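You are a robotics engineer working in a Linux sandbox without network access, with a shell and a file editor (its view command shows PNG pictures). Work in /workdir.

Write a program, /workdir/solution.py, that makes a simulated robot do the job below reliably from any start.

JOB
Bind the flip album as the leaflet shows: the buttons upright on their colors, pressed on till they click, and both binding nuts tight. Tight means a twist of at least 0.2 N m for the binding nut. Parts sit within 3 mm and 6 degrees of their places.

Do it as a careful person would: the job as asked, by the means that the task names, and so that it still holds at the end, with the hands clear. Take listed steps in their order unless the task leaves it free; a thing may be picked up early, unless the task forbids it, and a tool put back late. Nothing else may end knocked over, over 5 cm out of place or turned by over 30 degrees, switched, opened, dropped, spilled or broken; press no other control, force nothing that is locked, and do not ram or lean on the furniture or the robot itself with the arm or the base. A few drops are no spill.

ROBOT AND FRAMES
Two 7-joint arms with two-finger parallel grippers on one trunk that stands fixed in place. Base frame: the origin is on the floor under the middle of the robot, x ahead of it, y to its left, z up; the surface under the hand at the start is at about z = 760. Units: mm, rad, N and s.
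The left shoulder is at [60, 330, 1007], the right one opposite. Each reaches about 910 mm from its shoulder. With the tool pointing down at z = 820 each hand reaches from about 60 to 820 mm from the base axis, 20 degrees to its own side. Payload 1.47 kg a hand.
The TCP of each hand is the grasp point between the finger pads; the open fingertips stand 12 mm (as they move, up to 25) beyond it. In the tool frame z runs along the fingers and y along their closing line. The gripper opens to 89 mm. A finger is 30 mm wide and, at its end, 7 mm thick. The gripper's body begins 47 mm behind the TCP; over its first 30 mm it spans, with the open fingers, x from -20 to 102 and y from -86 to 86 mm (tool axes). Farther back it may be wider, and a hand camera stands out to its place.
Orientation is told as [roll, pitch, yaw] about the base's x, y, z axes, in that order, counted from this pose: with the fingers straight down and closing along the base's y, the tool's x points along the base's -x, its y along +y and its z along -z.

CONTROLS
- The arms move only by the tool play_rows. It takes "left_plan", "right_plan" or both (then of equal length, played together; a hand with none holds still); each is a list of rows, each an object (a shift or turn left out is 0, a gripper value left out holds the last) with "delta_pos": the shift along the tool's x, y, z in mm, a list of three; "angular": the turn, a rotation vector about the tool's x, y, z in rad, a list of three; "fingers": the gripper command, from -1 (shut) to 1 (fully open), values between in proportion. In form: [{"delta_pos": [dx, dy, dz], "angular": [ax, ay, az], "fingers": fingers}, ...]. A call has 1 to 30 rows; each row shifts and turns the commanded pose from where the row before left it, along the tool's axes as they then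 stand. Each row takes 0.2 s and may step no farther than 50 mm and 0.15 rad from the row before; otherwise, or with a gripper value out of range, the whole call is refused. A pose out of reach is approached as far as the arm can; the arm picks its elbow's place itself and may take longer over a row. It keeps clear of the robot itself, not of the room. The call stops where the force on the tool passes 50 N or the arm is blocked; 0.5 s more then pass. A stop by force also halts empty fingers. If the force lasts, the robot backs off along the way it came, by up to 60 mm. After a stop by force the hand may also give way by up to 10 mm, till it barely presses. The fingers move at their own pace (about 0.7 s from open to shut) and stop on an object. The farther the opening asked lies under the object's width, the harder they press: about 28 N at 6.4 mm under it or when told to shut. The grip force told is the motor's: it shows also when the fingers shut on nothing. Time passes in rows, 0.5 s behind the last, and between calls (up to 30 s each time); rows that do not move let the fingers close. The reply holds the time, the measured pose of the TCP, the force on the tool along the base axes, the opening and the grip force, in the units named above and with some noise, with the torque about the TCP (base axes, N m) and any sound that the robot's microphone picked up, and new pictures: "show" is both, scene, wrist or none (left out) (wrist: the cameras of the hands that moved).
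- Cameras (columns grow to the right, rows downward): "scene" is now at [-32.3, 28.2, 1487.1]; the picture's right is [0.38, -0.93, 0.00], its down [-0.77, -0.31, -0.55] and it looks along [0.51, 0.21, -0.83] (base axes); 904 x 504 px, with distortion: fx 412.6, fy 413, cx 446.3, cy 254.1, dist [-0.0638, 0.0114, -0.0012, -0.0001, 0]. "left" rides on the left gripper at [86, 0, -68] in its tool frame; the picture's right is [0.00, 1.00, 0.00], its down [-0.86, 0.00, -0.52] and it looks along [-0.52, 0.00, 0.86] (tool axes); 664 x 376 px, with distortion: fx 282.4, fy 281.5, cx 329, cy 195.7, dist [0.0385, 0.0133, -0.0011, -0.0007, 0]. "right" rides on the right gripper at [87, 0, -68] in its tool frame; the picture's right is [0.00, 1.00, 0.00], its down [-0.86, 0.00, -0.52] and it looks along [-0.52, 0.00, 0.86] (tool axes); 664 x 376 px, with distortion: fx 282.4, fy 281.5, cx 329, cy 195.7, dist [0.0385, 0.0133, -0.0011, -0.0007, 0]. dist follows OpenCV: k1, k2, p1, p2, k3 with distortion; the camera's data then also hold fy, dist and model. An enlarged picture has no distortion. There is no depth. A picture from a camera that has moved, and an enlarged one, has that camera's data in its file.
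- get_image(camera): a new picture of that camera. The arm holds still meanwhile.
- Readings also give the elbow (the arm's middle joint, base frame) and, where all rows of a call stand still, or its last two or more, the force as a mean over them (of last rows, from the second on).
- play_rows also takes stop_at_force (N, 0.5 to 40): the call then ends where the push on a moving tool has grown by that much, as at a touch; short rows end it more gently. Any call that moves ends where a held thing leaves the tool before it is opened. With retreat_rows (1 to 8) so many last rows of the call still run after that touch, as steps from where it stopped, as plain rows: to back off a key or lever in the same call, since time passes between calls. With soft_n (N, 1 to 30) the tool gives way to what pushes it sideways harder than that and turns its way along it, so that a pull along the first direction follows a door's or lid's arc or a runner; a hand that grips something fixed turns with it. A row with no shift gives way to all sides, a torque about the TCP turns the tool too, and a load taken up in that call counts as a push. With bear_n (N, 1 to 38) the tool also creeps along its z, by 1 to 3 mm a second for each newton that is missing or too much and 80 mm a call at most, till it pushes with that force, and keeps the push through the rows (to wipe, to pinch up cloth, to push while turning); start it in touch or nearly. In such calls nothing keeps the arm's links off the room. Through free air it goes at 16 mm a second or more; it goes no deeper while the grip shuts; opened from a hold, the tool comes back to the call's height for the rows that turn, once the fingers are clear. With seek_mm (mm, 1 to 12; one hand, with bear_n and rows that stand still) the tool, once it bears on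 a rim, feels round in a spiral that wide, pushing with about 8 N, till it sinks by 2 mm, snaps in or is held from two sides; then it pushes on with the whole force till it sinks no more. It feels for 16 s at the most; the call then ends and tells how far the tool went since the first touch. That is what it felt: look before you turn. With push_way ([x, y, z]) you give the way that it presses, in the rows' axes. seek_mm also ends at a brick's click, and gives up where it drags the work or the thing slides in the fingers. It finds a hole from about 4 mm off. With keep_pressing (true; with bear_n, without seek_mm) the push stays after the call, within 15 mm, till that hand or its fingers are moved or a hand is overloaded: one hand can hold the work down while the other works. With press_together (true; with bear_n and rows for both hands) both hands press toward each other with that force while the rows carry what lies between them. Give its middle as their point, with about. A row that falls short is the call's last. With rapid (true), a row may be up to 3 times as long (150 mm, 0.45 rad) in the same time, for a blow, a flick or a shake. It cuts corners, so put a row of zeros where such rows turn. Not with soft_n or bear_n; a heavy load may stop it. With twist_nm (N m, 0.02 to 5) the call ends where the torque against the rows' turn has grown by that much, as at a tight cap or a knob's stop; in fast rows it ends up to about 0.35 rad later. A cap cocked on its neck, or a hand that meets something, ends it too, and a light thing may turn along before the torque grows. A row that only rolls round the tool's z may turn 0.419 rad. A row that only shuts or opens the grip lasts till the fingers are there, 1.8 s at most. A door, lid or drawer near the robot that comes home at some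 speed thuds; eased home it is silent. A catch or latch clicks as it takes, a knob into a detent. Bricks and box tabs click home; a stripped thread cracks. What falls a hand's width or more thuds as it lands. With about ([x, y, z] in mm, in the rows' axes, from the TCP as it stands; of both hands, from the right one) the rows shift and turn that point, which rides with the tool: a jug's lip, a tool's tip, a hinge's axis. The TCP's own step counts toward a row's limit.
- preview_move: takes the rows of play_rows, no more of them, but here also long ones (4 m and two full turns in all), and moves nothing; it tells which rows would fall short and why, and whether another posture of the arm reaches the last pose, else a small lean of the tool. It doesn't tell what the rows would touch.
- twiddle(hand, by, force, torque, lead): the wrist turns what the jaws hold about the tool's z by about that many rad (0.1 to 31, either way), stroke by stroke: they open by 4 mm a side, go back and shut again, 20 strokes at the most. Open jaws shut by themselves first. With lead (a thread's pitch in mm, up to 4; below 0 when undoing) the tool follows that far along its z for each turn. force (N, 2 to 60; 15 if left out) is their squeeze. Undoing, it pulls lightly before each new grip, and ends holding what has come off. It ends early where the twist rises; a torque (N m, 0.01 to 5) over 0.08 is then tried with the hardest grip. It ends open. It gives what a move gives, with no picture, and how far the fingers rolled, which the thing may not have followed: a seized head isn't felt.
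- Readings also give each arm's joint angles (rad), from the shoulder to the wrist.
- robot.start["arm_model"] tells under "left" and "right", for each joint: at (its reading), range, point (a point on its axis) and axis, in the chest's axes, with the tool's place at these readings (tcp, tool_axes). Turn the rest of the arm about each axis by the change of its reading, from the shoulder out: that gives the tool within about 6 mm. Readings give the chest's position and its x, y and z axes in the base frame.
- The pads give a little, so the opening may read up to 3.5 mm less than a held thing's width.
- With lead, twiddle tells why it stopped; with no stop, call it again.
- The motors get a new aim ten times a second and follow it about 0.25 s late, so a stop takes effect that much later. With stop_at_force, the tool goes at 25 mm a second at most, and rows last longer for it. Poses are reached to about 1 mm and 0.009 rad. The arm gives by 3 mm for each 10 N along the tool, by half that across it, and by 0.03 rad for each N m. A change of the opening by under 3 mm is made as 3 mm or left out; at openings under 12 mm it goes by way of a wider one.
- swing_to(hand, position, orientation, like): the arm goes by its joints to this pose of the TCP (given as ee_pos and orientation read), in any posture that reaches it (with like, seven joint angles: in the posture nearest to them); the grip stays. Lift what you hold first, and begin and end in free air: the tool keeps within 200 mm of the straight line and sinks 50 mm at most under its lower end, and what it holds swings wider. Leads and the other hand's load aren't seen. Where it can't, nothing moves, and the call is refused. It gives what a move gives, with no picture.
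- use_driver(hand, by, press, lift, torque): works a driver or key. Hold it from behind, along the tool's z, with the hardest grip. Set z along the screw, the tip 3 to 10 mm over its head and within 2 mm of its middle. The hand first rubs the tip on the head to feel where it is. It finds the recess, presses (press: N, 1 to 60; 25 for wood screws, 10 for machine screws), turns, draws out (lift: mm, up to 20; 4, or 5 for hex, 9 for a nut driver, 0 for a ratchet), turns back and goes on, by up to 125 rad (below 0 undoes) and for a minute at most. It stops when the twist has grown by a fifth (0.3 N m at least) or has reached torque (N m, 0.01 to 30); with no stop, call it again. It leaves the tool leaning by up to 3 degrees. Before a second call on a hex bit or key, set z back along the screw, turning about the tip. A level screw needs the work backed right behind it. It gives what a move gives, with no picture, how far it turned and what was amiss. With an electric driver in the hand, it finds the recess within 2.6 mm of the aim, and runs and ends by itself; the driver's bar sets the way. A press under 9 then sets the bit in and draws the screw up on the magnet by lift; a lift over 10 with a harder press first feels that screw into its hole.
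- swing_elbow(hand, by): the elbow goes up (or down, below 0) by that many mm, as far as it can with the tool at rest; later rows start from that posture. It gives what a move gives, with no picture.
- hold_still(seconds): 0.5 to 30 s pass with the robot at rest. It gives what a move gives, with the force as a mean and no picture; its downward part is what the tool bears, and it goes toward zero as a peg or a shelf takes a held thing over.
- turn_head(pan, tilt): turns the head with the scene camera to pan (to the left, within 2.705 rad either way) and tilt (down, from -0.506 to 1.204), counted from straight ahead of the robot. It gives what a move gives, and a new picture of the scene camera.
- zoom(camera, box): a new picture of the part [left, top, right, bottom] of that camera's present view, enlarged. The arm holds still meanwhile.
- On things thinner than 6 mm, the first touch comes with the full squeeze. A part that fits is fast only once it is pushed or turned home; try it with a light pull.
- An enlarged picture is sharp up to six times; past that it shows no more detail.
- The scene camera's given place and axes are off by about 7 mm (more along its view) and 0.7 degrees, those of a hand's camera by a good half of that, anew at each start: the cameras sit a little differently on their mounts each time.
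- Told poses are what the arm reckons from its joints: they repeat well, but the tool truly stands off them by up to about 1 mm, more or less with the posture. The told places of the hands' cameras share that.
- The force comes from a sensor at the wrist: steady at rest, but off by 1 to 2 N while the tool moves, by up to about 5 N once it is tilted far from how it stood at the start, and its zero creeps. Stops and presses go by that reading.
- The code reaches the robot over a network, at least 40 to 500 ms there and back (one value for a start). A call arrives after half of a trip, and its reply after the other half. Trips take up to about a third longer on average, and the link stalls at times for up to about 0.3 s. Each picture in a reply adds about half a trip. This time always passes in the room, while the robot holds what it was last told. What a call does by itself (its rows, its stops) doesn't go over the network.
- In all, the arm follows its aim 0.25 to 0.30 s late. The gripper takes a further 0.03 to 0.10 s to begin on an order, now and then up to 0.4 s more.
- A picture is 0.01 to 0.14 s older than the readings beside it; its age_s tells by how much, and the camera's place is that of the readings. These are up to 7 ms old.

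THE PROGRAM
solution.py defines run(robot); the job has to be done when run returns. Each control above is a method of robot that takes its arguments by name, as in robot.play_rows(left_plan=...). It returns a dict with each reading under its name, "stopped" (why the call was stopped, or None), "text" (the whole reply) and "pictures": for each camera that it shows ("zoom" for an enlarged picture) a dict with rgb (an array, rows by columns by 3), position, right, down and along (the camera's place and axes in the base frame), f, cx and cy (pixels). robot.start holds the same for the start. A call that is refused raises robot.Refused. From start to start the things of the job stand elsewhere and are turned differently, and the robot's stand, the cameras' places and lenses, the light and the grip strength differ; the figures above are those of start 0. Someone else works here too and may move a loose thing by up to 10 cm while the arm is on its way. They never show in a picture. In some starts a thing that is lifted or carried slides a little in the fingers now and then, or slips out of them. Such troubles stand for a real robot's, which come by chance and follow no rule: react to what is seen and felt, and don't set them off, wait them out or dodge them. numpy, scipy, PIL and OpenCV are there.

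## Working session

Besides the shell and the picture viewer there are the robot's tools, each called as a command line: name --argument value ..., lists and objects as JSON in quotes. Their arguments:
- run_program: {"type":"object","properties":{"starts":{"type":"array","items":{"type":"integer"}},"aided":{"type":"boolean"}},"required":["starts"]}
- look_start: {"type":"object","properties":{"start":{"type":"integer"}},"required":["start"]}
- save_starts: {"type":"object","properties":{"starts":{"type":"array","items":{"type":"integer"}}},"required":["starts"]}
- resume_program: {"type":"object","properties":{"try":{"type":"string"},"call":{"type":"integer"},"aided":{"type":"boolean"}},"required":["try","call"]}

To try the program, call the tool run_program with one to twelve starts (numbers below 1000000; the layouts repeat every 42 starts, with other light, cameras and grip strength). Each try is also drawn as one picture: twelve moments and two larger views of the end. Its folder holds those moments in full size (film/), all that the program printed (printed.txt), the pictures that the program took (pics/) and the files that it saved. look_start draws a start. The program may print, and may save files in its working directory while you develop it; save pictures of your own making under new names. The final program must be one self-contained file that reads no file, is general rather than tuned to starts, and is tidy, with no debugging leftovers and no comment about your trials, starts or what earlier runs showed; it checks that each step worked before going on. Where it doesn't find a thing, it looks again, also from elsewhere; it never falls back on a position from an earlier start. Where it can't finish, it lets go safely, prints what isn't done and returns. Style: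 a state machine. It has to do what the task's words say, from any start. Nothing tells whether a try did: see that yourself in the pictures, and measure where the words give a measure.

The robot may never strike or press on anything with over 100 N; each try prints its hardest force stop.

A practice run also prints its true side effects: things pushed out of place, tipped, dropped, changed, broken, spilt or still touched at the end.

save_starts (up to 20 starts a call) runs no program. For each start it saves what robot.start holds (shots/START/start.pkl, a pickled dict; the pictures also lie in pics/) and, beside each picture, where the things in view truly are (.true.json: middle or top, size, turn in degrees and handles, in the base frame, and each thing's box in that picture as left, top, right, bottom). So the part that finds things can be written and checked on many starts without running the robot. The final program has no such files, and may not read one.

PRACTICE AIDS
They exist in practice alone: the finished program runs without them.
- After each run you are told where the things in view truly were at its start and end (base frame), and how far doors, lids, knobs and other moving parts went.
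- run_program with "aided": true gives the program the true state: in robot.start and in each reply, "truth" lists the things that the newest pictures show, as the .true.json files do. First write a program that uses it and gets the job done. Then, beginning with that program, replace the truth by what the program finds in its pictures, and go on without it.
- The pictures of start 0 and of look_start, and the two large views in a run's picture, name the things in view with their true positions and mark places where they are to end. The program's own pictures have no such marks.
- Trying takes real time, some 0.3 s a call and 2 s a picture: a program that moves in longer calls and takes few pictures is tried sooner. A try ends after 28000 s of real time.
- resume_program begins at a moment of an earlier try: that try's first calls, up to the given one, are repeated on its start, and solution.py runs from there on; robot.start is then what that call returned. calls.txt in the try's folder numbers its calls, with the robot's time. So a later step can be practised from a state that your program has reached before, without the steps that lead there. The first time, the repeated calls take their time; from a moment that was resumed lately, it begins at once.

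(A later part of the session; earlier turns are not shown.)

```bash
cd /workdir; cat src/50_hand* src/60_plan*
```

```text
# ---------------------------------------------------------------- the robot

def fingertip(opening):
    """How far the fingertips stand beyond the TCP."""
    return np.sqrt(55 ** 2 - (opening / 2 - 9) ** 2) - 30.04


def finger_command(opening):
    return float(np.clip(2 * opening / FULL_OPENING - 1, -1, 1))


def finger_outline(opening):
    """The fingers' edges that the hand camera sees, in the tool frame."""
    z, edges = fingertip(opening) - 0.18 * ((opening - 20) / 69) ** 2, []
    for s in (-1, 1):
        y = s * (opening / 2 + 0.06)
        edges += [line((14.6, y + s * 2.5, z - 0.33), (14.6, y + s * 6, z - 0.33), 0.5),
                  line((16, y + s * 6.85, z - 3), (16, y + s * 6.85, z - 13), 0.7),
                  line((-11, y, z - 0.53), (11, y, z - 0.53), 1.0),
                  line((-14.86, y, z - 6), (-14.86, y, z - 32), 1.0),
                  line((7.66, y + s * 13.87, z - 5.19), (7.66, y + s * 13.87, z - 14.19), 0.7),
                  line((7.66, y + s * 8, z - 3.19), (7.66, y + s * 10.5, z - 3.19), 0.4)]
    return joined(*edges)


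@lru_cache(None)
def gripper_body(width, opening):
    """Points on the gripper's underside, in the tool frame, as it goes from opening to width."""
    z, inner, outer = fingertip(width), width / 2, opening / 2
    side = np.vstack([
        lattice(span(-15.5, 15.5, 2.5), span(inner + 0.5, outer + 6.8, 2.5), [z]),
        lattice([-15.5, 15.5], [inner + 0.5, outer + 6.8], span(z - 4, z - 40, 4)),
        lattice(span(-8, 8, 4), [outer + 10.5, outer + 14], [z - 5]),
        *(lattice(span(-15, 15, 5), span(outer + near, outer + far, 5), [z - rise])
          for near, far, rise in ((0, 20, 41), (20, 32, 50), (32, 53, 60)))])
    return np.vstack([side, side * (1, -1, 1), lattice(span(-28, 28, 6), span(-54, 54, 6), [-47]),
                      lattice(span(30, 104, 6), span(-30, 30, 6), [-55]),
                      lattice([-50, 50, 104], [-50, 50], [-100])])


def tool_at(place, yaw, lean=(0, 0, 0)):
    return pose(place, lean) @ level(0, 0, 0, yaw) @ DOWN


def heading(tool):
    return yaw_of(tool @ DOWN)


def screwing(tool, axis, by, step):
    """The tool's poses as it turns a nut down an upright post through this point."""
    return [pose(axis - UP * turn * THREAD_PITCH / (2 * np.pi), (0, 0, -turn)) @ pose(-axis) @ tool
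            for turn in span(0, by, step)[1:]]


class Link:
    """The robot's controls; keeps the latest readings and the sounds heard."""

    def __init__(self, robot):
        self.robot, self.now = robot, dict(robot.start)
        self.lenses = dict(robot.start['pictures'])
        self.heard = ''

    def call(self, control, **arguments):
        try:
            reply = getattr(self.robot, control)(**arguments)
        except self.robot.Refused as refusal:
            raise Setback(f'{control} was refused: {refusal}') from refusal
        self.now.update(reply)
        self.heard += str(reply.get('heard') or '')
        return reply

    def zoom(self, camera, camera_pose, points):
        """An enlarged picture of the part of a camera's view that holds these points."""
        lens = self.lenses[camera]
        size = np.array(lens['rgb'].shape[1::-1])
        d = moved(np.linalg.inv(camera_pose), points)
        ray = np.clip(d[:, :2] / np.maximum(d[:, 2:], 1.0), -1.5, 1.5)
        uv = ray * (1 + lens['dist'][0] * (ray * ray).sum(1, keepdims=True)) * lens['f'] + (lens['cx'], lens['cy'])
        extent = size * np.clip((np.ptp(uv, axis=0) / size).max(), 1 / 6, 1)
        corner = np.clip((uv.min(0) + uv.max(0) - extent) / 2, 0, size - extent)
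        return self.call('zoom', camera=camera, box=[int(v) for v in (*corner, *(corner + extent))])['pictures']['zoom']


Load = namedtuple('Load', 'kind pose width')  # a held part, with its pose in the tool frame


class Hand:
    """One arm with its gripper and camera."""

    def __init__(self, link, name):
        self.link, self.name = link, name
        self.side = 1 if name == 'left' else -1
        self.shoulder = SHOULDER * (1, self.side, 1)
        self.mount = pose(CAMERA_PLACE, (0, -CAMERA_TILT, 0)) @ level(0, 0, 0, np.pi / 2)
        self.calibrated = False
        self.aim = self.pose    # where the tool should stand, given what it was last told
        self.load, self.lost = None, False

    def reading(self, name):
        return self.link.now[f'{self.name}_{name}']

    @property
    def pose(self):
        return pose(self.reading('ee_pos'), Rotation.from_euler('xyz', self.reading('orientation')).as_rotvec()) @ DOWN

    @property
    def opening(self):
        return self.reading('gripper_width')

    @property
    def push(self):
        return self.reading('ft_force')[2]

    @property
    def twist(self):
        return abs(self.reading('torque')[2])

    @property
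    def carried(self):
        return Part(self.load.kind, self.pose @ self.load.pose)

    def body(self, opening=None):
        """Points on the gripper, as it goes to that opening, and on its load, in the tool frame."""
        points = gripper_body(*sorted((round(self.opening), round(opening or self.opening))))
        return np.vstack([points, moved(self.load.pose, self.load.kind.body[::5])]) if self.load else points

    def fingertips(self):
        """Points on the ends of the fingers."""
        points = self.body()
        return moved(self.pose, points[points[:, 2] > points[:, 2].max() - 1])

    def bearing(self, tool):
        wrist = moved(tool, (0, 0, -WRIST_LENGTH)) - self.shoulder
        return np.arctan2(wrist[1], wrist[0])

    def roll(self, tool):
        """Where the last joint stands in its range at this pose, counted like the yaw."""
        return wrapped(heading(tool) + np.pi - self.bearing(tool))

    def present_roll(self):
        joint = self.side * self.reading('joint angles')[6]
        return joint + wrapped(self.roll(self.pose) - joint)

    def reaches(self, tool):
        wrist = (moved(tool, (0, 0, -WRIST_LENGTH)) - self.shoulder) @ tool[:3, :3]
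        return (np.hypot(np.hypot(*wrist[:2]) - SHOULDER_OFFSET, wrist[2]) <= ARM_LENGTH
                and abs(self.roll(tool)) <= MAX_ROLL)

    def rest_pose(self):
        place = PARK * (1, self.side, 1)
        return tool_at(place, np.clip(self.present_roll(), -2, 2) - np.pi + self.bearing(tool_at(place, 0)))

    def way(self, goal, step):
        """Poses on the straight way to goal; the hand turns the way round that its last joint allows."""
        start = self.aim
        turn = wrapped(heading(goal) - heading(start))
        if abs(turn) > 0.3:
            turn = self.roll(goal) - self.present_roll() + wrapped(self.bearing(goal) - self.bearing(start))
        shift, lean = goal[:3, 3] - start[:3, 3], lean_of(start @ DOWN)
        tip = lean_of(goal @ DOWN) - lean
        n = int(max(np.linalg.norm(shift) / step, (abs(turn) + np.linalg.norm(tip)) / 0.14)) + 1
        return [tool_at(start[:3, 3] + t * shift, heading(start) + t * turn, lean + t * tip)
                for t in np.arange(1, n + 1) / n]

    def play(self, poses, opening=None, **limit):
        """Moves through the poses, or up to a limit of the force or the twist; returns whether it met that."""
        rows, last = [], self.aim
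        for goal in poses:
            jump = goal[:3, 3] - last[:3, 3]
            for share in np.linspace(1, 0, int(np.linalg.norm(jump) / 45) + 2)[1:]:
                reached = shifted(goal, -share * jump)
                step, last = np.linalg.inv(last) @ reached, reached
                rows.append({'delta_pos': step[:3, 3].tolist(), 'angular': turn_of(step).tolist()})
        if opening is not None:
            rows[0]['fingers'] = finger_command(opening)
        for first in range(0, len(rows), 30):
            stopped = self.link.call('play_rows', **{f'{self.name}_plan': rows[first:first + 30]}, **limit)['stopped']
            self.aim = self.pose
            if self.load and not self.holds(self.load.width):
                kind, self.load, self.lost = self.load.kind, None, True
                raise Setback(f'the {kind.name} slipped out of the fingers')
            if stopped and limit and any(word in stopped for word in ('force', 'twist', 'torque')):
                return True
            if stopped:
                raise Setback(stopped)
        miss = np.linalg.inv(last) @ self.pose
        if np.linalg.norm(miss[:3, 3]) > 15:
            raise Setback(f'the {self.name} arm fell short')
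        if np.linalg.norm(miss[:3, 3]) < 2.5 and np.linalg.norm(turn_of(miss)) < 0.02:
            self.aim = last @ pose(0.4 * miss[:3, 3], 0.3 * turn_of(miss))
        return False

    def go(self, goal, step=25.0, **limit):
        return self.play(self.way(goal, step), **limit)

    def travel(self, goal, relief, opening=None):
        """Goes over everything in the way, and ends at goal or as far over it as keeps it clear."""
        body = self.body(opening)
        poses = [shifted(T, -relief.board[:3, 0] * relief.overreach(moved(T, body)))
                 for T in (self.aim, *self.way(goal, 25.0))]
        lifts = [max(0, CLEARANCE - relief.room(points, 8), LOWEST_TRAVEL - points[:, 2].min())
                 for points in (moved(T, body) for T in poses)]
        lifts = np.array(lifts) + [T[2, 3] for T in poses]
        ridge = np.minimum(np.maximum.accumulate(lifts), np.maximum.accumulate(lifts[::-1])[::-1])
        ridge[:-1] = np.maximum(ridge[:-1], ridge[1:])
        self.play([raised(T, z - T[2, 3]) for T, z in zip(poses, ridge)], opening)

    def approach(self, goal, up, heights, touch=TOUCH):
        """Comes down along up toward goal, righting itself at each of these heights, till it touches
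        something. Returns the height at which it ends."""
        free = self.push
        for height in heights:
            ahead = (self.pose[:3, 3] - goal[:3, 3]) @ up - height
            touched = self.go(shifted(goal, height * up), np.clip(ahead / 8, 0.7, 5.0), stop_at_force=touch)
            if touched or self.push - free > touch / 2:
                break
        return (self.pose[:3, 3] - goal[:3, 3]) @ up

    def ease(self):
        """Backs off till the hand no longer presses down."""
        for _ in range(3):
            if self.push > TOUCH:
                self.go(raised(self.aim, GIVE * (self.push - 1)))

    def grip(self, opening):
        self.link.call('play_rows', **{f'{self.name}_plan': [{'fingers': finger_command(opening)}]})

    def twiddle(self, by):
        """Turns a nut down stroke by stroke, by so many rad or till it meets its seat."""
        self.link.call('twiddle', hand=self.name, by=by, torque=0.08, lead=THREAD_PITCH)
        self.aim = self.pose

    def holds(self, width):
        return width - 4 < self.opening < width + 4

    def release(self):
        """Lets go of the load, and returns it as it lies."""
        part, width = self.carried, self.load.width
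        self.load = None
        self.grip(width + RELEASE)
        return part

    def sighting_poses(self, tools, points, room):
        """Those of the tool's poses at which the camera sees these points with so much room past the hand."""
        body = cKDTree(self.body())
        for tool in tools:
            ahead = moved(np.linalg.inv(tool @ self.mount), points)
            rays = moved(self.mount, np.linspace(0.3 * ahead, ahead, 40))
            if np.all(np.abs(ahead[:, :2]) < np.multiply((1.0, 0.55), ahead[:, 2:])) and body.query(rays)[0].min() > room:
                yield tool

    def view(self, points, margin):
        """An enlarged picture of these points, with a margin round them."""
        corners = np.vstack([points + side for side in ring(margin, 8)])
        picture = self.link.zoom(self.name, self.pose @ self.mount, corners)
        return View(picture, self.pose @ self.mount)

    def view_past(self, points, margin):
        """The same of things beyond the hand: what the fingers and their load hide is left out."""
        view, y, z = self.view(points, margin), self.opening / 2, fingertip(self.opening)
        finger = np.vstack([lattice([-15.5, 16.5], [y, y + 7.5], [z, z - 50]), lattice([-8, 8], [y + 15], [z - 3, z - 50])])
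        for side in (-1, 1):
            view.hide(moved(self.pose, finger * (1, side, 1)))
        if self.load:
            view.hide(self.carried.body)
        return view

    def calibrate(self):
        """Finds how the camera truly sits on the hand from the look of the fingers."""
        views = []
        for opening in (FULL_OPENING, 50, 20):
            self.grip(opening)
            outline = finger_outline(self.opening)
            views.append(self.view(moved(self.pose, outline[0]), 12))
            views[-1].outline, views[-1].camera = outline, self.mount
        seen, score = refine(views, lambda view, _: view.outline, np.eye(4), (4, 4, 4, 0.005, 0.005, 0.005),
                             (8, 7, 6, 4, 2.5, 1.5, 0.8, 0.5))
        if score < 0.6:
            raise Setback(f'the {self.name} camera does not show its fingers clearly')
        self.mount, self.calibrated = np.linalg.inv(seen) @ self.mount, True


# ---------------------------------------------------------------- planning

Grasp = namedtuple('Grasp', 'hand tool width gap')    # the tool's pose is in the part's frame
Plan = namedtuple('Plan', 'part grasp goal binds')    # binds: the goal is the part's place in the album
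PITCHES = (0, *(sign * pitch for pitch in (0.08, 0.18, 0.3, 0.45, 0.6, 0.75) for sign in (1, -1)))
APPROACHES = ((12, 3, 0.0), (6, 1, 1.5))              # the opening over the width, the room round it, a penalty


@lru_cache(None)
def grips(kind):
    """All ways to hold a kind of part: the tool's poses in the part's frame, the widths and the penalties."""
    ways = [(level(*hold.centre, turn) @ DOWN @ pose(turn=(0, pitch, 0)) @ level(offset, 0, depth - fingertip(hold.width)),
             hold.width, hold.cost + 1.5 * abs(pitch) + 0.3 * (hold.depths[0] - depth) + abs(offset) / 16)
            for hold in kind.holds
            for turn, pitch, depth, offset in product(hold.headings, PITCHES, hold.depths, hold.offsets)]
    return [np.array(column) for column in zip(*ways)]


def tool_tilt(tools):
    return np.arccos(np.clip(-tools[..., 2, 2], -1, 1))


class Planner:
    """Finds ways to move one part. The first of the hands is preferred; so are closing lines other than
    the shunned ones."""

    def __init__(self, bench, hands, shunned, part, ignoring=()):
        self.bench, self.hands, self.shunned, self.part = bench, hands, shunned, part
        self.relief = bench.relief(without=[part, *ignoring])

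    def room(self, grasp, T, gap, margin):
        """How far the gripper stays over everything when it holds the part at T."""
        tool = T @ grasp.tool
        if not (grasp.hand.reaches(tool) and grasp.hand.reaches(raised(tool, 60))):
            return -np.inf
        return self.relief.room(moved(tool, gripper_body(grasp.width, grasp.width + gap)), margin)

    def grasps(self, T, makeshift, most_pitch=np.inf):
        """The proper or the makeshift grasps by which the part can be picked up at T, best first."""
        tools, widths, costs = grips(self.part.kind)
        placed = T @ tools
        usable = np.flatnonzero(((costs >= MAKESHIFT) == makeshift) & (tool_tilt(tools) <= most_pitch + 0.001)
                                & (tool_tilt(placed) <= MOST_TOOL_TILT))
        costs = costs + 2.5 * tool_tilt(placed) + sum(1.5 * (np.abs(placed[:, :3, 1] @ line) > 0.9) for line in self.shunned)
        totals = costs[usable, None, None] + np.array([0, 0.5])[:, None] + [cost for _, _, cost in APPROACHES]
        for k, hand, approach in zip(*np.unravel_index(np.argsort(totals, axis=None, kind='stable'), totals.shape)):
            gap, margin, _ = APPROACHES[approach]
            grasp = Grasp(self.hands[hand], tools[usable[k]], widths[usable[k]], gap)
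            if self.room(grasp, T, gap, margin) >= 0.2:
                yield grasp

    def fits(self, grasp, seat):
        """Whether the part, held like that, can be brought to this pose in the album."""
        kind = self.part.kind
        return self.room(grasp, seat, 1, kind.seat_margin) >= -kind.seat_drop

    def direct(self, T, makeshift=False):
        """A plan that takes the part from T straight into the album."""
        kind = self.part.kind
        seats = [self.bench.seat().pose @ level(0, 0, 0, turn) for turn in kind.seat_turns]
        for grasp in self.grasps(T, makeshift, kind.seat_tilt):
            best_roll = MAX_ROLL if kind is NUT else grasp.hand.roll(T @ grasp.tool) / 2
            for seat in sorted(seats, key=lambda seat: abs(grasp.hand.roll(seat @ grasp.tool) - best_roll)):
                if self.fits(grasp, seat):
                    return Plan(self.part, grasp, seat, True)
        return None

    def free_spots(self):
        """Level poses on the bare board: the roomy ones first, and of those the ones near the album."""
        kind, board = self.part.kind, self.bench.board
        body, spots = kind.body[::23], []
        for x, y, _ in lattice(span(-90, 90, 10), span(-360, 360, 15), [0]):
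            for turn in ALL_ROUND[::2]:
                spot = level(x, y, kind.depth, turn)
                if np.all(np.abs(moved(spot, body)[:, :2]) < np.array(BOARD_HALF) - 20):
                    margins = [m for m in (8, 20, 30) if self.relief.room(moved(board @ spot, body), m) > -0.5]
                    if margins:
                        spots.append((np.hypot(x, y) - 6 * margins[-1], board @ spot))
                    elif kind.round:
                        break
        return [spot for _, spot in sorted(spots, key=lambda spot: spot[0])]

    def relay(self, grasps, onward=True):
        """A plan that sets the part down on a free spot; with onward, on one from where it can be bound."""
        grasps = [*islice((grasp for grasp in grasps if MOST_DROP + self.part.kind.depth + moved(
            grasp.tool, gripper_body(grasp.width, grasp.width + RELEASE))[:, 2].min() > 0.1), 12)]
        verdicts = {}
        for grasp, (index, spot) in product(grasps, enumerate(self.free_spots() if grasps else [])):
            room = self.room(grasp, spot, RELEASE, 4)
            if room >= -MOST_DROP and abs(grasp.hand.roll(spot @ grasp.tool)) < 2:
                if onward and index not in verdicts and len(verdicts) < 40:
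                    verdicts[index] = self.direct(spot) or self.part.kind.depth < 4 and self.direct(spot, True)
                if not onward or verdicts.get(index):
                    return Plan(self.part, grasp, raised(spot, max(0, -room)), False)
        return None


def viewpoints(hand, relief, target, first_heading, distance):
    """Poses from which a hand's camera has a clear view of a point, best first."""
    outward = np.cross((0, 0, 1), hand.shoulder - target)
    for tilt, turn in product((0, 0.2, 0.4, 0.6), sorted(wrapped(ALL_ROUND), key=abs)):
        tool = tool_at(target, first_heading + turn, tilt * outward / np.linalg.norm(outward)) @ level(-20, 0, -distance)
        sight = np.linspace(target, (tool @ hand.mount)[:3, 3], 80)[6:]
        if (hand.reaches(tool) and relief.room(sight, 3) > 0
                and relief.room(moved(tool, gripper_body(LOOKING_OPENING, LOOKING_OPENING)), 8) >= CLEARANCE):
            yield tool
```

```bash
cd /workdir; cat src/70_job*
```

```text
# ---------------------------------------------------------------- the job

TILES = (-315, -105, 105, 315)


class Job:
    """The state machine. Each state returns the next one, or raises a Setback, which leads to recover."""

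    def __init__(self, robot):
        self.link = Link(robot)
        self.hands = [Hand(self.link, 'left'), Hand(self.link, 'right')]  # the hand at work comes first
        self.bench = self.part = self.plan = None
        self.begin_step()

    @property
    def hand(self):
        return self.hands[0]

    def run(self):
        state = self.survey
        while state:
            try:
                state = state()
            except Setback as setback:
                print(f'Setback: {setback}.')
                self.setbacks += 1
                state = self.recover if self.setbacks <= MAX_SETBACKS else self.give_up

    # ------------------------------------------------------------ states

    def survey(self):
        """Finds the board and the parts with the head camera."""
        for hand in self.hands:
            hand.go(hand.rest_pose(), 40.0)
        views, board = self.head_views()
        self.bench = Bench(levelled(board, BOARD_Z))
        for sighting in sightings(self.head_charts(views, board), self.bench.wanted(), self.bench.bound()):
            _, part, view = sighting
            if len(part.kind.riser):
                self.bench.risers.append(Part(part.kind, view.slid(levelled(part.pose), RISER_Z + part.kind.depth)))
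                self.bench.loose.append(self.bench.risers[-1])
            else:
                self.bench.loose.append(settled(sighting, self.bench.relief(), 15))
        return self.register

    def register(self):
        """Measures the album with a hand camera, and moves all that the head has found to match."""
        bench = self.bench
        sheet = bench.top_sheet()
        score, seen, view = measure(self.inspect(sheet, 30, np.pi / 2 + self.setbacks, 130), sheet, 20, sheet.kind.yaws(0.07))
        if score < sheet.kind.least_score:
            raise Setback('the album does not show clearly')
        bench.move(view.slid(levelled(seen.pose), sheet.pose[2, 3]) @ np.linalg.inv(sheet.pose))
        bench.registered = True
        return self.choose

    def choose(self):
        """Plans how to get a part for the step at hand into the album."""
        bench = self.bench
        if bench.done == len(STEPS):
            return self.finish
        seat = bench.seat()
        parts = [part for part in bench.loose if part.kind is seat.kind]
        if not parts:
            return self.search
        parts.sort(key=lambda part: (not part.seen_by, apart(part.pose, seat.pose)))
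        self.plan = next(filter(None, self.plans(parts)), None)
        self.part = self.plan.part if self.plan else parts[0]
        if self.plan:
            return self.pick if self.plan.grasp.hand in self.part.seen_by else self.look
        if bench.clutter:
            bench.clutter = []
            return self.choose
        if self.part.seen_by:
            self.doubt(self.part)
            raise Setback(f'there is no way to pick up the {seat.kind.name}')
        return self.look

    def look(self):
        """Measures the chosen part from near by, with the hand that is to pick it up."""
        part, first = self.part, heading(self.hand.pose)
        if self.plan:
            self.employ(self.plan.grasp.hand)
            first = heading(part.pose @ self.plan.grasp.tool)
        meant, yaws = self.hand, part.kind.yaws(np.pi if part.kind.round else 0.12)
        for turn in (0, np.pi / 2):
            sighting = measure(self.inspect(part, 22, first + turn), part, 12, yaws)
            if sighting.score >= part.kind.least_score:
                self.bench.update(part, sighting)
                self.bench.clutter.append(find_clutter(sighting.view, self.bench, part))
                part.seen_by += [meant, self.hand]
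                return self.choose
        self.doubt(part)
        raise Setback(f'the {part.kind.name} is not where it was seen')

    def pick(self):
        part, grasp = self.plan.part, self.plan.grasp
        self.employ(grasp.hand)
        hand, seen, up = self.hand, shifted(part.pose, part.offset), part.pose[:3, 2]
        tool = seen @ grasp.tool
        for other in self.bench.loose:
            other.seen_by = []
        hand.travel(shifted(tool, 30 * up), self.bench.relief(), grasp.width + grasp.gap)
        if hand.approach(tool, up, (22, 12, 0)) > 2.5:
            self.bench.clutter.append(hand.fingertips())
            raise Setback(f'the fingers met something over the {part.kind.name}')
        hand.ease()
        before = hand.pose
        hand.grip(grasp.width - SQUEEZE)
        if not hand.holds(grasp.width) or (hand.pose[:3, 3] - before[:3, 3]) @ up > 2:
            hand.grip(grasp.width + grasp.gap)
            self.shunned.append(tool[:3, 1])
            raise Setback(f'the fingers did not get hold of the {part.kind.name}')
        held = np.linalg.inv(hand.pose) @ seen
        centring = (np.linalg.inv(grasp.tool) - held)[1, 3]
        hand.load = Load(part.kind, shifted(held, (0, centring, 0)), grasp.width)
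        self.bench.loose.remove(part)
        hand.go(shifted(hand.aim, 12 * up), 6.0)
        return self.carry

    def carry(self):
        """Brings the part over its free spot, or over the album to where the marks show past it."""
        hand, bench, relief = self.hand, self.bench, self.bench.relief()
        tool = self.plan.goal @ self.plan.grasp.tool
        if not self.plan.binds:
            hand.travel(raised(tool, 20), relief)
            return self.set_down
        tool = raised(tool, ALBUM_Z + POST_HEIGHT + CLEARANCE + hand.load.kind.depth - self.plan.goal[2, 3])
        marks = np.vstack([moved(mark, ring(FIELD_RADIUS, 8) if hand.load.kind in BUTTONS else [(0, 0, 0), (0, 0, -THREAD_LENGTH)])
                           for mark in bench.marks()])
        around = (shifted(tool, aside) for radius in span(0, 100, 5) for aside in ring(radius, 12))
        around = (T for T in around if hand.reaches(T) and not relief.overreach(moved(T, hand.body())))
        hand.travel(next(hand.sighting_poses(around, marks, 7 + min(self.setbacks, 5)), tool), relief)
        return self.align

    def unload(self):
        """Plans to set down the part that the hand holds."""
        planner = Planner(self.bench, self.hands, [], self.hand.carried)
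        self.plan = planner.relay([self.plan.grasp]) or planner.relay([self.plan.grasp], onward=False)
        if self.plan is None:
            raise Setback('there is no free spot')
        return self.carry

    def set_down(self):
        hand = self.hand
        hand.approach(self.plan.goal @ self.plan.grasp.tool, UP, (6, -3))
        hand.ease()
        part = hand.release()
        self.bench.loose.append(Part(part.kind, levelled(part.pose, BOARD_Z + part.kind.depth)))
        self.withdraw()
        return self.choose

    def align(self):
        """Measures how the part sits in the fingers, and where the album stands."""
        hand, kind = self.hand, self.hand.load.kind
        seen = measure_load(hand)
        if seen is not None:
            hand.load = hand.load._replace(pose=np.linalg.inv(hand.pose) @ seen)
        self.plan = self.plan._replace(grasp=self.plan.grasp._replace(tool=np.linalg.inv(hand.load.pose)))
        if tool_tilt(self.plan.grasp.tool) > kind.seat_tilt + 0.15:
            return self.unload
        self.bench.album = find_album(hand, self.bench, 15 if self.setbacks > self.misses else 6)
        return self.insert

    def insert(self):
        """Lowers the part onto the posts or its peg till it rests."""
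        hand, kind = self.hand, self.hand.load.kind
        seat = self.bench.seat().pose
        turn = min(kind.seat_turns, key=lambda turn: abs(wrapped(yaw_of(hand.carried.pose) - yaw_of(seat) - turn)))
        tool = seat @ level(0, 0, 0, turn) @ self.plan.grasp.tool
        if self.misses > 1:
            tool = shifted(tool, ring(1.0, 5)[2 * self.misses % 5])
        entry, rest = kind.heights(STEPS[self.bench.done].seat)
        hand.go(raised(tool, hand.pose[2, 3] - tool[2, 3]), 12.0)
        self.placing = True
        height = hand.approach(tool, UP, (entry + 6, entry + 2.5, max(entry - 5, rest - 2)))
        if height > max(entry - 3, rest + 1.5) or (kind is NUT and height < rest - 1.7):
            self.misses += 1
            raise Setback(f'the {kind.name} did not go on')
        return self.press if kind in BUTTONS else self.start_nut if kind is NUT else self.slide

    def slide(self):
        """Leads the part down the posts, joggling it where it catches."""
        hand = self.hand
        home = raised(hand.aim, self.bench.seat().pose[2, 3] - hand.carried.pose[2, 3])
        height, width = hand.pose[2, 3] - home[2, 3], hand.load.width
        lowest = max(0, -self.bench.relief().room(moved(home, gripper_body(width, width))))
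        for aside, force in zip([np.zeros(3)] * 2 + ring(0.7, 3), (TOUCH + 1, 6, 6, 6, PUSH)):
            if height > lowest + 3.5:
                height = hand.approach(shifted(home, aside), UP, [h for h in (3, -2) if h < height - 1], force)
        hand.ease()
        return self.let_go

    def press(self):
        """Presses the button on till it clicks."""
        self.press_down()
        return self.let_go

    def push(self):
        """Pushes a part that isn't quite home down with the fingertips."""
        hand, bench, seat = self.hand, self.bench, self.bench.seat()
        spot = moved(seat.pose, seat.kind.holes).mean(0) if len(seat.kind.holes) else seat.pose[:3, 3]
        tools = [tool_at(spot + UP * fingertip(10), yaw_of(bench.album) + turn) for turn in ACROSS]
        tool = min(tools, key=lambda tool: abs(hand.roll(tool)) + 9 * (not hand.reaches(tool)))
        hand.travel(raised(tool, ALBUM_Z + POST_HEIGHT + CLEARANCE - spot[2]), bench.relief(plus=[seat]), 10)
        if seat.kind in BUTTONS:
            if hand.approach(tool, UP, (10, -1)) > -0.5:
                self.press_down()
        else:
            hand.approach(tool, UP, (4, -2), PUSH)
        self.withdraw()
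        return self.check

    def start_nut(self):
        """Turns the nut about its post as far as the wrist goes, so that the thread takes it."""
        hand = self.hand
        hand.play(screwing(hand.aim, hand.carried.pose[:3, 3], hand.present_roll() + MAX_ROLL - 0.5, 0.14))
        hand.release()
        return self.tighten

    def tighten(self):
        """Runs the nut down with the fingertips, then turns it with the hardest grip till the twist is enough."""
        hand, seat, width = self.hand, self.bench.seat().pose, 2 * NUT.radius
        tool = tool_at(seat[:3, 3] + UP * (fingertip(width) - 7), hand.bearing(hand.pose) - np.pi)
        hand.travel(raised(tool, 25), self.bench.relief(plus=[Part(NUT, raised(seat, 7))]), width + 12)
        if hand.approach(tool, UP, (0,)) > 3:
            raise Setback('the fingers do not get round the nut')
        for _ in range(3):
            hand.twiddle(NUT_RUN)
            hand.grip(width + 12)
            hand.go(tool)
            hand.grip(width - SQUEEZE)
            if not hand.holds(width):
                break
            self.fast = hand.play(screwing(hand.aim, seat[:3, 3], 1.5, 0.06), twist_nm=NUT_TWIST) or hand.twist > 0.8 * NUT_TWIST
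            hand.grip(width + 12)
            if self.fast:
                break
            hand.go(tool)
        hand.grip(width + 12)
        self.withdraw()
        return self.check

    def let_go(self):
        self.hand.release()
        self.withdraw()
        return self.check

    def check(self):
        """Looks whether the part sits in its place, and helps it there if it is on its way."""
        bench, kind = self.bench, self.bench.seat().kind
        _, rest = kind.heights(STEPS[bench.done].seat)
        started = False
        for turn in (0, np.pi / 2, -np.pi / 2):
            view = self.inspect(bench.seat(), 12, heading(self.hand.pose) + turn)
            seat = bench.seat()
            higher = [raised(seat.pose, height) for height in span(0, rest, 3.5)[1:]]
            score, seen, _ = measure(view, seat, 4, kind.yaws(0.2 if kind.round else 0.05), higher)
            miss = np.linalg.inv(seat.pose) @ seen.pose
            if score >= kind.least_score - 0.15 and apart(seat.pose, seen.pose) < 4:
                started = True
                if abs(miss[2, 3]) < 2.2 and tilt_of(miss) < 0.1 and (self.fast or not rest):
                    bench.done, bench.clutter = bench.done + 1, []
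                    self.begin_step()
                    return self.choose
        if self.helps < 2 and (started or not (rest or self.helps)):
            self.helps += 1
            return self.tighten if kind is NUT else self.push
        if not (started and kind is NUT):
            self.placing, self.fast, self.helps, self.last_seen = False, False, 0, seat.pose
        raise Setback(f'the {kind.name} is not in its place')

    def search(self):
        """Looks for a part that is missing for the step at hand."""
        bench, kind = self.bench, self.bench.seat().kind
        known = sum(part.kind is kind for part in bench.loose)
        for charts in self.prospects():
            missing = bench.wanted() - Counter(part.kind for part in bench.loose)
            for sighting in sightings(charts, missing, bench.bound() + bench.loose):
                bench.loose.append(settled(sighting, bench.relief(), 8))
            if sum(part.kind is kind for part in bench.loose) > known:
                self.last_seen = None
                return self.choose
        self.last_seen = None
        self.setbacks += 3
        raise Setback(f'the {kind.name} is nowhere to be seen')

    def recover(self):
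        """Lifts the hand clear and takes the job up again."""
        if self.bench is None:
            return self.survey
        hand = self.hand
        if hand.lost:
            self.last_seen, hand.lost = hand.pose, False
        self.withdraw()
        if hand.load:
            self.placing = False
            return self.carry if self.plan else self.unload
        if not self.bench.registered:
            return self.register
        return self.check if self.placing else self.choose if self.last_seen is None else self.search

    def give_up(self):
        """Sets down what the hand holds, and tells what is left undone."""
        try:
            if self.bench:
                self.withdraw()
                if self.hand.load:
                    for state in (self.unload, self.carry, self.set_down):
                        state()
                self.park()
        except Setback as setback:
            print(f'Setback: {setback}.')
        print('Not done:', ', '.join(step.kind.name for step in STEPS[self.bench.done if self.bench else 0:]))

    def finish(self):
        self.park()
        print('The album is bound.')

    # ------------------------------------------------------------ what the states share

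    def begin_step(self):
        self.setbacks = self.misses = self.helps = 0
        self.shunned = []       # closing lines along which a grasp has failed
        self.placing = False    # whether the part may be in the album by now
        self.fast = False       # whether the button has been pressed on, or the nut turned tight
        self.last_seen = None   # where to search first for a part that has gone missing

    def plans(self, parts):
        """Plans for these parts, the simplest first; the last resort is to move a neighbour out of the way."""
        planners = [Planner(self.bench, self.hands, self.shunned, part) for part in parts]
        for makeshift in (False, True):
            yield from (planner.direct(planner.part.pose, makeshift) for planner in planners)
            yield from (planner.relay(planner.grasps(planner.part.pose, makeshift)) for planner in planners)
        part = parts[0]
        if part.seen_by and not any(planners[0].grasps(part.pose, False)):
            for other in sorted(self.bench.loose, key=lambda other: apart(part.pose, other.pose))[1:4]:
                if any(Planner(self.bench, self.hands, [], part, [other]).grasps(part.pose, False)):
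                    planner = Planner(self.bench, self.hands, self.shunned, other)
                    yield planner.relay(planner.grasps(other.pose, False), onward=False)

    def press_down(self):
        """Presses straight down till something clicks or the push is as hard as a button can need."""
        hand, lowest = self.hand, self.bench.seat().pose[2, 3] + fingertip(self.hand.opening) - 12
        self.link.heard = ''
        for _ in range(4):
            hard = hand.go(raised(hand.aim, -8), 0.8, stop_at_force=PRESS - hand.push) or hand.push > PRESS - 5
            self.fast = 'snap' in self.link.heard or (hard and self.helps > 0)
            if hard or self.fast or hand.pose[2, 3] < lowest:
                break
        hand.ease()

    def doubt(self, part):
        """Forgets a part, so that it is searched for anew."""
        self.last_seen = part.pose
        self.bench.loose.remove(part)

    def withdraw(self):
        """Lifts the hand straight up till it and its load are over everything near."""
        hand = self.hand
        room = self.bench.relief().room(moved(hand.pose, hand.body()), 8)
        if room < 2 * CLEARANCE:
            hand.go(raised(hand.aim, min(2 * CLEARANCE - room, 70)), 8.0)

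    def park(self):
        if apart(self.hand.pose, self.hand.rest_pose()) > 20:
            self.hand.travel(self.hand.rest_pose(), self.bench.relief())

    def employ(self, hand):
        """Puts a hand to work while the other one rests."""
        if hand is not self.hand:
            self.park()
            self.hands.reverse()
            self.bench.album = levelled(self.bench.album, ALBUM_Z)  # each arm reckons heights a little differently
        if not hand.calibrated:
            place = moved(self.bench.board, (-30, np.clip(hand.shoulder[1] - self.bench.board[1, 3], -250, 0), 130))
            hand.travel(tool_at(place, hand.side * np.pi / 2 + 0.2 * self.setbacks), self.bench.relief())
            hand.calibrate()

    def inspect(self, part, margin, first_heading, distance=110):
        """A view of a part from near by, with the hand at work if that gets there."""
        relief = self.bench.relief(without=[part])
        for hand in list(self.hands):
            tool = next(viewpoints(hand, relief, part.body.max(0)[2] * UP + part.pose[:3, 3] * (1, 1, 0), first_heading, distance), None)
            if tool is not None:
                self.employ(hand)
                hand.travel(tool, self.bench.relief(plus=[part]), LOOKING_OPENING)
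                return hand.view_past(part.body[::7], margin)
        raise Setback(f'no hand gets a view of the {part.kind.name}')

    def head_views(self):
        """Enlarged pictures along the board, and the board's pose as the head camera has it."""
        for turn in (None, (0.0, 0.95), (0.4, 0.95), (-0.4, 0.95)):
            reply = self.link.call('turn_head', pan=turn[0], tilt=turn[1]) if turn else self.link.call('get_image', camera='scene')
            wide = View(reply['pictures']['scene'])
            board = find_board(wide)
            if board is not None:
                views = [View(self.link.zoom('scene', wide.camera, moved(board, lattice([-150, 160], [y - 150, y + 150], [0]))))
                         for y in TILES]
                return views, fit_board(views, board)
        raise Setback('the board is not in sight')

    def head_charts(self, views, board):
        relief = self.bench.relief(without=self.bench.loose)
        for view in views:
            view.camera = self.bench.board @ np.linalg.inv(board) @ view.camera
        return [Chart(view, relief, (0, y), (160, 175)) for view, y in zip(views, TILES)]

    def hand_chart(self, x, y, first_heading):
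        bench = self.bench
        view = self.inspect(Part(WASHER, bench.board @ level(x, y, 70)), 70, first_heading, 120)
        return Chart(view, bench.relief(without=bench.loose), (x, y), (170, 170))

    def prospects(self):
        """Charts to search in: round the last known place, from the head, and all along the board."""
        first_heading = np.pi / 2 + np.pi * self.setbacks
        if self.last_seen is not None:
            x, y, _ = moved(np.linalg.inv(self.bench.board), self.last_seen[:3, 3])
            yield [self.hand_chart(np.clip(x, -60, 60), np.clip(y, -400, 400), first_heading)]
        self.park()
        yield self.head_charts(*self.head_views())
        for y in span(-360, 360, 120):
            yield [self.hand_chart(0, y, first_heading)]


def run(robot):
    Job(robot).run()
```

```bash
cd /workdir; cat src/30_parts* src/35_bench*
```

```text
# ---------------------------------------------------------------- the kinds of parts
# A part's frame lies in the middle of its top face, with x toward the posts once it is in the album.
# Colours are shares of red and green (red, green and blue add up to 3) next to those of the board's wood,
# in dim and in bright light.

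# A way to hold a part: the point between the pads, the tool's headings, the part's width there, how far
# the fingertips may go beyond that point, how far the tool may stand off it sideways, and a penalty.
Hold = namedtuple('Hold', 'centre headings width depths offsets cost')
ACROSS = (np.pi / 2, -np.pi / 2)
ALL_ROUND, HALF_ROUND = np.radians(np.arange(0, 360, 15)), np.radians(np.arange(0, 180, 3))
FINE_SWINGS = np.linspace(-0.28, 0.28, 15)


class Kind:
    round = False
    period = 2 * np.pi          # the turn after which it looks the same
    seat_turns = (0.0,)         # the turns at which it may go into the album
    leans = ring(0.14, 4)       # how it may lie when it doesn't lie level
    swings = (0, -0.15, 0.15, -0.3, 0.3)  # and how it may turn between the fingers
    seat_tilt = 0.2             # how far the tool may lean when it puts it in place
    seat_margin = 0             # the room that the fingers need there,
    seat_drop = MOST_DROP       # and how far over its place they may let go of it
    least_score = 0.68
    spread = (2, 2, 3, 0.12, 0.12, 0.1)  # how far a fit may shift and turn it
    riser = holes = np.zeros((0, 3))

    def middle(self, T):
        return moved(T, (0, 0, -self.depth / 2))

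    def unlike(self, colour):
        return np.min([np.linalg.norm(colour - shade, axis=-1) for shade in self.shades], axis=0)

    def heights(self, seat):
        """How far over its seat it meets what it goes onto, and how far over it it comes to rest."""
        return POST_HEIGHT + self.depth - seat[2, 3], 0.0

    def yaws(self, within):
        """The turns to try when its yaw is known to within so much."""
        pitch = min(0.2, self.period / 3) if self.round else 0.035
        return np.arange(-min(within, self.period / 2), min(within, self.period / 2), pitch) + pitch / 2


class Sheet(Kind):
    """A page or the front cover."""
    spread, swings = (2, 2, 3, 0.05, 0.05, 0.03), FINE_SWINGS
    holes = lattice([POST_X], [-POST_Y, POST_Y], [0])

    def __init__(self, name, shades, depth, marks, reliefs, holds=()):
        self.name, self.shades, self.depth = name, shades, depth
        self.edges = joined(box(0, 0, 0, 29, 60), *(arc(*hole, 3.42) for hole in self.holes), marks)
        self.body = np.vstack([block(0, 0, 29, 60, 0, -depth), *reliefs])
        self.riser = block(0, 0, 14, 45, -depth)
        self.holds = [Hold((0, 0, -depth), ACROSS, 58, (3.5, 2), (0, -15, 15, -28, 28), 0),
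                      Hold((0, 0, -depth), ACROSS, 58, (-0.3,), (0, -15, 15, -28, 28), MAKESHIFT), *holds]

    def outline(self, eye):
        return self.edges


def page(name, *shades):
    return Sheet(name, shades, 1.8, joined(box(-9, -28, 0, 16, 26), box(-9, -28, 6, 10.6, 20.6, 1.0)),
                 [block(-9, -28, 12, 22, 6), cylinder(-9.5, 27, 17, 6), block(-11, 27, 12, 22, 6)],
                 [Hold((-9, -22, 3), ACROSS, 21.2, (2.5, 1.5), (0,), 1.5)])


class Spacer(Kind):
    name, depth, period, seat_turns = 'spacer', 6.0, np.pi, (0.0, np.pi)
    least_score, spread, swings = 0.75, (2, 2, 3, 0.05, 0.008, 0.03), FINE_SWINGS
    body, holes = block(0, 0, 7, 56, 0, -6), lattice([0], [-POST_Y, POST_Y], [0])
    riser = np.vstack([block(0, s * 30, 22, 4, -6) for s in (-1, 1)])
    holds = [Hold((0, 0, -3), ACROSS, 14, (2.6, 1.6), (0, -8, 8), 0),
             Hold((0, 0, -3), ACROSS, 14, (2.6, 1.6, 0.6), (0, -16, 16, -30, 30), MAKESHIFT)]

    def outline(self, eye):
        return joined(box(0, 0, 0, 7, 56, 1.0, 1.5, eye, 6.0), *(arc(*hole, 3.45, pitch=0.6) for hole in self.holes))


class Washer(Kind):
    name, round, radius, depth, seat_turns = 'washer', True, 8.5, 3.6, ALL_ROUND
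    leans, seat_margin, least_score = ring(0.3, 4), 4, 0.6
    shades = ((0.92, 0.97), (0.8, 0.93))
    body = cylinder(0, 0, 8.5, 0, -3.6)
    riser = np.vstack([cylinder(0, 0, 5.5, -3.6), cylinder(0, 0, 2.5, 4)])
    holds = [Hold((0, 0, -2), ALL_ROUND, 17, (4, 3), (0, -8, 8), 0),
             Hold((0, 0, -2), ALL_ROUND, 17, (1.3,), (0, -8, 8), MAKESHIFT)]

    def yaws(self, within):
        return (0.0,)

    def outline(self, eye):
        return joined(drum(eye, 8.5, -0.74, -3.4), arc(0, 0, -0.74, 8.5, *facing(eye, 0, 0, 8.5)),
                      arc(0, 0, 0, 3.42, pitch=0.6))


class Button(Kind):
    round, radius, depth = True, 11.0, 10.0
    leans, seat_tilt, seat_margin, seat_drop, least_score = ring(0.5, 4), 0.1, 2, -1, 0.7
    body = cylinder(0, 0, 11, 0, -10)
    holds = [Hold((0, 0, -5), ACROSS, 22, (3, 1.5, 0), (0, -8, 8), 0),
             Hold((0, 0, -5), ALL_ROUND, 22, (3, 1.5, 0), (0, -8, 8), 0.4),
             Hold((0, 0, -5), ALL_ROUND, 22, (1.5, 0), (-12, 12), MAKESHIFT),
             Hold((0, 0, -5), ALL_ROUND, 22, (-1.3,), (0, -8, 8), MAKESHIFT + 1)]

    def __init__(self, name, shades, peg_y, *icon):
        self.name, self.shades, self.peg_y = name, shades, peg_y
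        self.icon = joined(*map(polygon, icon))

    def outline(self, eye):
        return joined(drum(eye, 11, -0.8, -9.6), self.icon)

    def heights(self, seat):
        return PEG_HEIGHT, PEG_HEIGHT - 0.7


class Nut(Kind):
    name, round, radius, depth, period, seat_turns = 'nut', True, 12.4, 20.8, 2 * np.pi / NUT_TEETH, ALL_ROUND
    leans, seat_tilt, seat_drop, least_score = ring(0.25, 4), 0.08, -1, 0.66
    shades = ((1.42, 1.2), (1.3, 1.18))
    body = np.vstack([cylinder(0, 0, 12.4, 0, -8), cylinder(0, 0, 6, -8, -20.8)])
    holds = [Hold((0, 0, -4.5), ALL_ROUND, 24.8, (4.5, 2), (0, -8, 8), 0)]

    def outline(self, eye):
        toward, half = facing(eye, 0, 0, 12.4)
        return joined(knurl(0, 11.4), knurl(-1, 12.4), knurl(-8, 12.4, toward, half - 0.1))

    def heights(self, seat):
        entry, _ = super().heights(seat)
        return entry, entry - NUT_ENTRY


BUTTONS = [
    Button('pumpkin button', ((1.6, 0.96), (1.4, 0.95), (1.2, 0.95)), 42,
           '-6.8,3.9 -6.8,1.6 -7.4,0 -6.8,-1.6 -6.8,-3.9 -5.4,-5.7 -3.7,-6.6 -1.9,-6.85 0.9,-6.4 2.3,-5.6 3.5,-4.1 '
           '3.6,-1.7 3.9,-1.1 7,-1.6 7.2,0 4,0.8 3.6,1.7 3.5,4.1 2.3,5.6 0.9,6.4 -1.9,6.85 -3.7,6.6 -5.4,5.7',
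           '-0.95,-3.95 -0.95,-1.3 1.7,-2.65', '-0.95,3.95 -0.95,1.3 1.7,2.65'),
    Button('ghost button', ((0.85, 0.7), (0.95, 0.72)), 14,
           '-7.4,5.55 -7.4,-5.55 -1.5,-4.6 -0.2,-6.4 1.1,-6.9 1.7,-6.3 1.15,-4.2 4.4,-3.75 5.8,-3.1 7,-1.6 7.4,0 '
           '7,1.6 5.8,3.1 4.4,3.75 1.15,4.2 1.7,6.3 1.1,6.9 -0.2,6.4 -1.5,4.6'),
    Button('cat button', ((0.9, 1.36), (0.93, 1.27)), -14,
           '-7.4,-3.9 -6.5,-4.1 -5.9,-5.9 -2.7,-6.9 0.7,-5.5 0.5,-4 -2.8,-5 -4.9,-4.4 -5.4,-2.8 -3.6,-3.2 -1.8,-3.1 '
           '-0.3,-2.3 0.8,-1 2.4,-2.3 7.3,-2.2 5.6,0.4 5.6,3.2 7.3,5.8 2.4,5.9 0.9,4.6 -0.3,6 -2.4,6.8 -4.1,6.8 '
           '-6,6.1 -7.4,6.1'),
    Button('bat button', ((1.24, 1.22), (1.07, 1.17), (0.9, 1.1)), -42,
           '-0.25,-8.3 4.1,-4.6 1.3,-2.4 0.9,-1.2 4.2,-1 2.6,0 4.2,1 0.9,1.2 1.3,2.4 4.1,4.6 -0.25,8.3 -0.35,6.25 '
           '-3.1,5.15 -1.85,3.45 -4.1,2.15 -3.4,0.9 -4.5,0 -3.4,-0.9 -4.1,-2.15 -1.85,-3.45 -3.1,-5.15 -0.35,-6.25')]
BACK_COVER = page('back cover', (1.16, 1.04))
SHEETS = [page('green page', (0.91, 1.37)), page('cream page', (0.9, 0.99)),
          page('purple page', (0.85, 0.68)), page('orange page', (1.63, 0.97), (1.4, 0.95)),
          Sheet('front cover', ((0.83, 0.91),), 2.6,
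                joined(*(arc(PEG_X, button.peg_y, 0, FIELD_RADIUS, pitch=1.5) for button in BUTTONS)),
                [cylinder(PEG_X, button.peg_y, 2.5, PEG_HEIGHT) for button in BUTTONS])]
SPACER, WASHER, NUT = Spacer(), Washer(), Nut()

JIG = np.vstack([block(0, s * 65, 35, 4, 0.5) for s in (-1, 1)]
                + [block(r * 32, s * 58, 3, 11, 0.5) for r in (-1, 1) for s in (-1, 1)]
                + [cylinder(POST_X, s * POST_Y, 3, POST_HEIGHT) for s in (-1, 1)])


def board_outline(eye):
    return box(0, 0, 0, *BOARD_HALF, 5.0, 5.0, eye, BOARD_DEPTH)


def tip_outline(eye):
    """A post's tip: its flat top, the shoulder under its cone, and the thread down to its groove."""
    toward, half = facing(eye, 0, 0, 3)
    shoulder = np.arccos(max(-1.0, -0.6 * eye[2] / max(1.0, np.hypot(*eye[:2]))))
    return joined(arc(0, 0, 0, 2.0, pitch=0.25), arc(0, 0, -1.7, 3, toward, shoulder, 0.6),
                  flanks(eye, 0, 0, -1.7, -THREAD_LENGTH, 2.95), arc(0, 0, -THREAD_LENGTH, 3, toward, half - 0.2, 0.5))


def field_outline(eye):
    """The rim of the coloured field round a peg."""
    return arc(0, 0, 0, FIELD_RADIUS)


Step = namedtuple('Step', 'kind seat')


def leaflet():
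    """The steps of the job: each part and its place in the album's frame."""
    z = 0.0
    for sheet in SHEETS:
        yield Step(SPACER, level(POST_X, 0, z + SPACER.depth))
        z += SPACER.depth + sheet.depth
        yield Step(sheet, level(0, 0, z))
    for button in BUTTONS:
        yield Step(button, level(PEG_X, button.peg_y, z + button.depth))
    for kind in (WASHER, NUT):
        z += kind.depth
        for side in (1, -1):
            yield Step(kind, level(POST_X, side * POST_Y, z))


STEPS = list(leaflet())


# ---------------------------------------------------------------- what is known of the workplace

class Part:
    def __init__(self, kind, T):
        self.kind, self.pose = kind, T
        self.seen_by = []       # the hands that have just measured it from near by,
        self.offset = np.zeros(3)  # and how far off this pose it then showed

    @property
    def middle(self):
        return self.kind.middle(self.pose)

    @property
    def body(self):
        return moved(self.pose, self.kind.body)


class Relief:
    """The heights of everything round the board, on a grid of 1 mm."""
    HALF = np.array([300, 640])

    def __init__(self, board, points):
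        self.board, self.frame = board, np.linalg.inv(levelled(board, 0.0))
        x, y = np.ogrid[-self.HALF[0]:self.HALF[0] + 1, -self.HALF[1]:self.HALF[1] + 1]
        on_board = (np.abs(x) <= BOARD_HALF[0]) & (np.abs(y) <= BOARD_HALF[1])
        z = np.maximum(np.where(on_board, BOARD_Z, TABLE_Z), TABLE_Z + (x - WALL_X) / WALL_SLOPE).astype(np.float32)
        np.maximum.at(z, self.cells(points), points[:, 2])
        self.maps = {0: z}

    def cells(self, points):
        cells = np.clip(np.rint(moved(self.frame, points)[..., :2]).astype(int) + self.HALF, 0, 2 * self.HALF)
        return cells[..., 0], cells[..., 1]

    def heights(self, points, margin=0):
        """The greatest height within margin (whole mm) of each point."""
        if margin not in self.maps:
            self.maps[margin] = cv2.dilate(self.maps[0], cv2.getStructuringElement(cv2.MORPH_ELLIPSE, (2 * margin + 1,) * 2))
        return self.maps[margin][self.cells(points)]

    def room(self, points, margin=0):
        """How far these points may sink before one touches."""
        return (points[..., 2] - self.heights(points, margin)).min(-1)

    def overreach(self, points):
        """How far these points stand in the wall behind the board."""
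        local = moved(self.frame, points)
        return max(0.0, (local[:, 0] - WALL_X - WALL_SLOPE * (local[:, 2] - TABLE_Z)).max())


class Bench:
    def __init__(self, board):
        self.board, self.album = board, levelled(board, ALBUM_Z)
        self.risers, self.loose = [], []
        self.clutter = []       # points on other things that are in the way of the step at hand
        self.registered = False
        self.done = 0           # steps of the leaflet

    def move(self, by):
        """Moves the board with everything on it."""
        self.board, self.album = by @ self.board, by @ self.album
        for part in {*self.risers, *self.loose}:
            part.pose = by @ part.pose

    def seat(self, index=None):
        """A step's part in its place; by default that of the step at hand."""
        kind, seat = STEPS[self.done if index is None else index]
        return Part(kind, self.album @ seat)

    def bound(self):
        return [Part(BACK_COVER, self.album), *(self.seat(index) for index in range(self.done))]

    def top_sheet(self):
        return [part for part in self.bound() if isinstance(part.kind, Sheet)][-1]

    def marks(self):
        """Where the album is measured for the step at hand: a button's field, or else the tips of the bare posts."""
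        seat = self.seat()
        if seat.kind in BUTTONS:
            return [raised(seat.pose, -seat.kind.depth)]
        sides = (-1,) if self.bound()[-1].kind is NUT else (-1, 1)
        return [self.album @ level(POST_X, side * POST_Y, POST_HEIGHT) for side in sides]

    def wanted(self):
        return Counter(step.kind for step in STEPS[self.done:])

    def update(self, part, sighting):
        """Takes over a closer measurement of a loose part; the riser that it lies on goes with it."""
        T, z = sighting.part.pose, RISER_Z + part.kind.depth
        if part in self.risers and tilt_of(T) < 0.12 and abs(T[2, 3] - z) < 4:
            part.pose = sighting.view.slid(levelled(T), z)
        else:
            self.risers = [Part(riser.kind, riser.pose) if riser is part else riser for riser in self.risers]
            part.pose = settled(sighting, self.relief(without=[part]), 4).pose
        offset = T[:3, 3] - part.pose[:3, 3]
        part.offset = offset * min(0.8, 1.5 / max(abs(offset[2]), 0.1))

    def relief(self, without=(), plus=()):
        parts = [part for part in (*self.bound(), *self.loose, *plus) if part not in without]
        return Relief(self.board, np.vstack([moved(self.album, JIG), *(part.body for part in parts), *self.clutter,
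                                             *(moved(part.pose, part.kind.riser) for part in self.risers)]))
```

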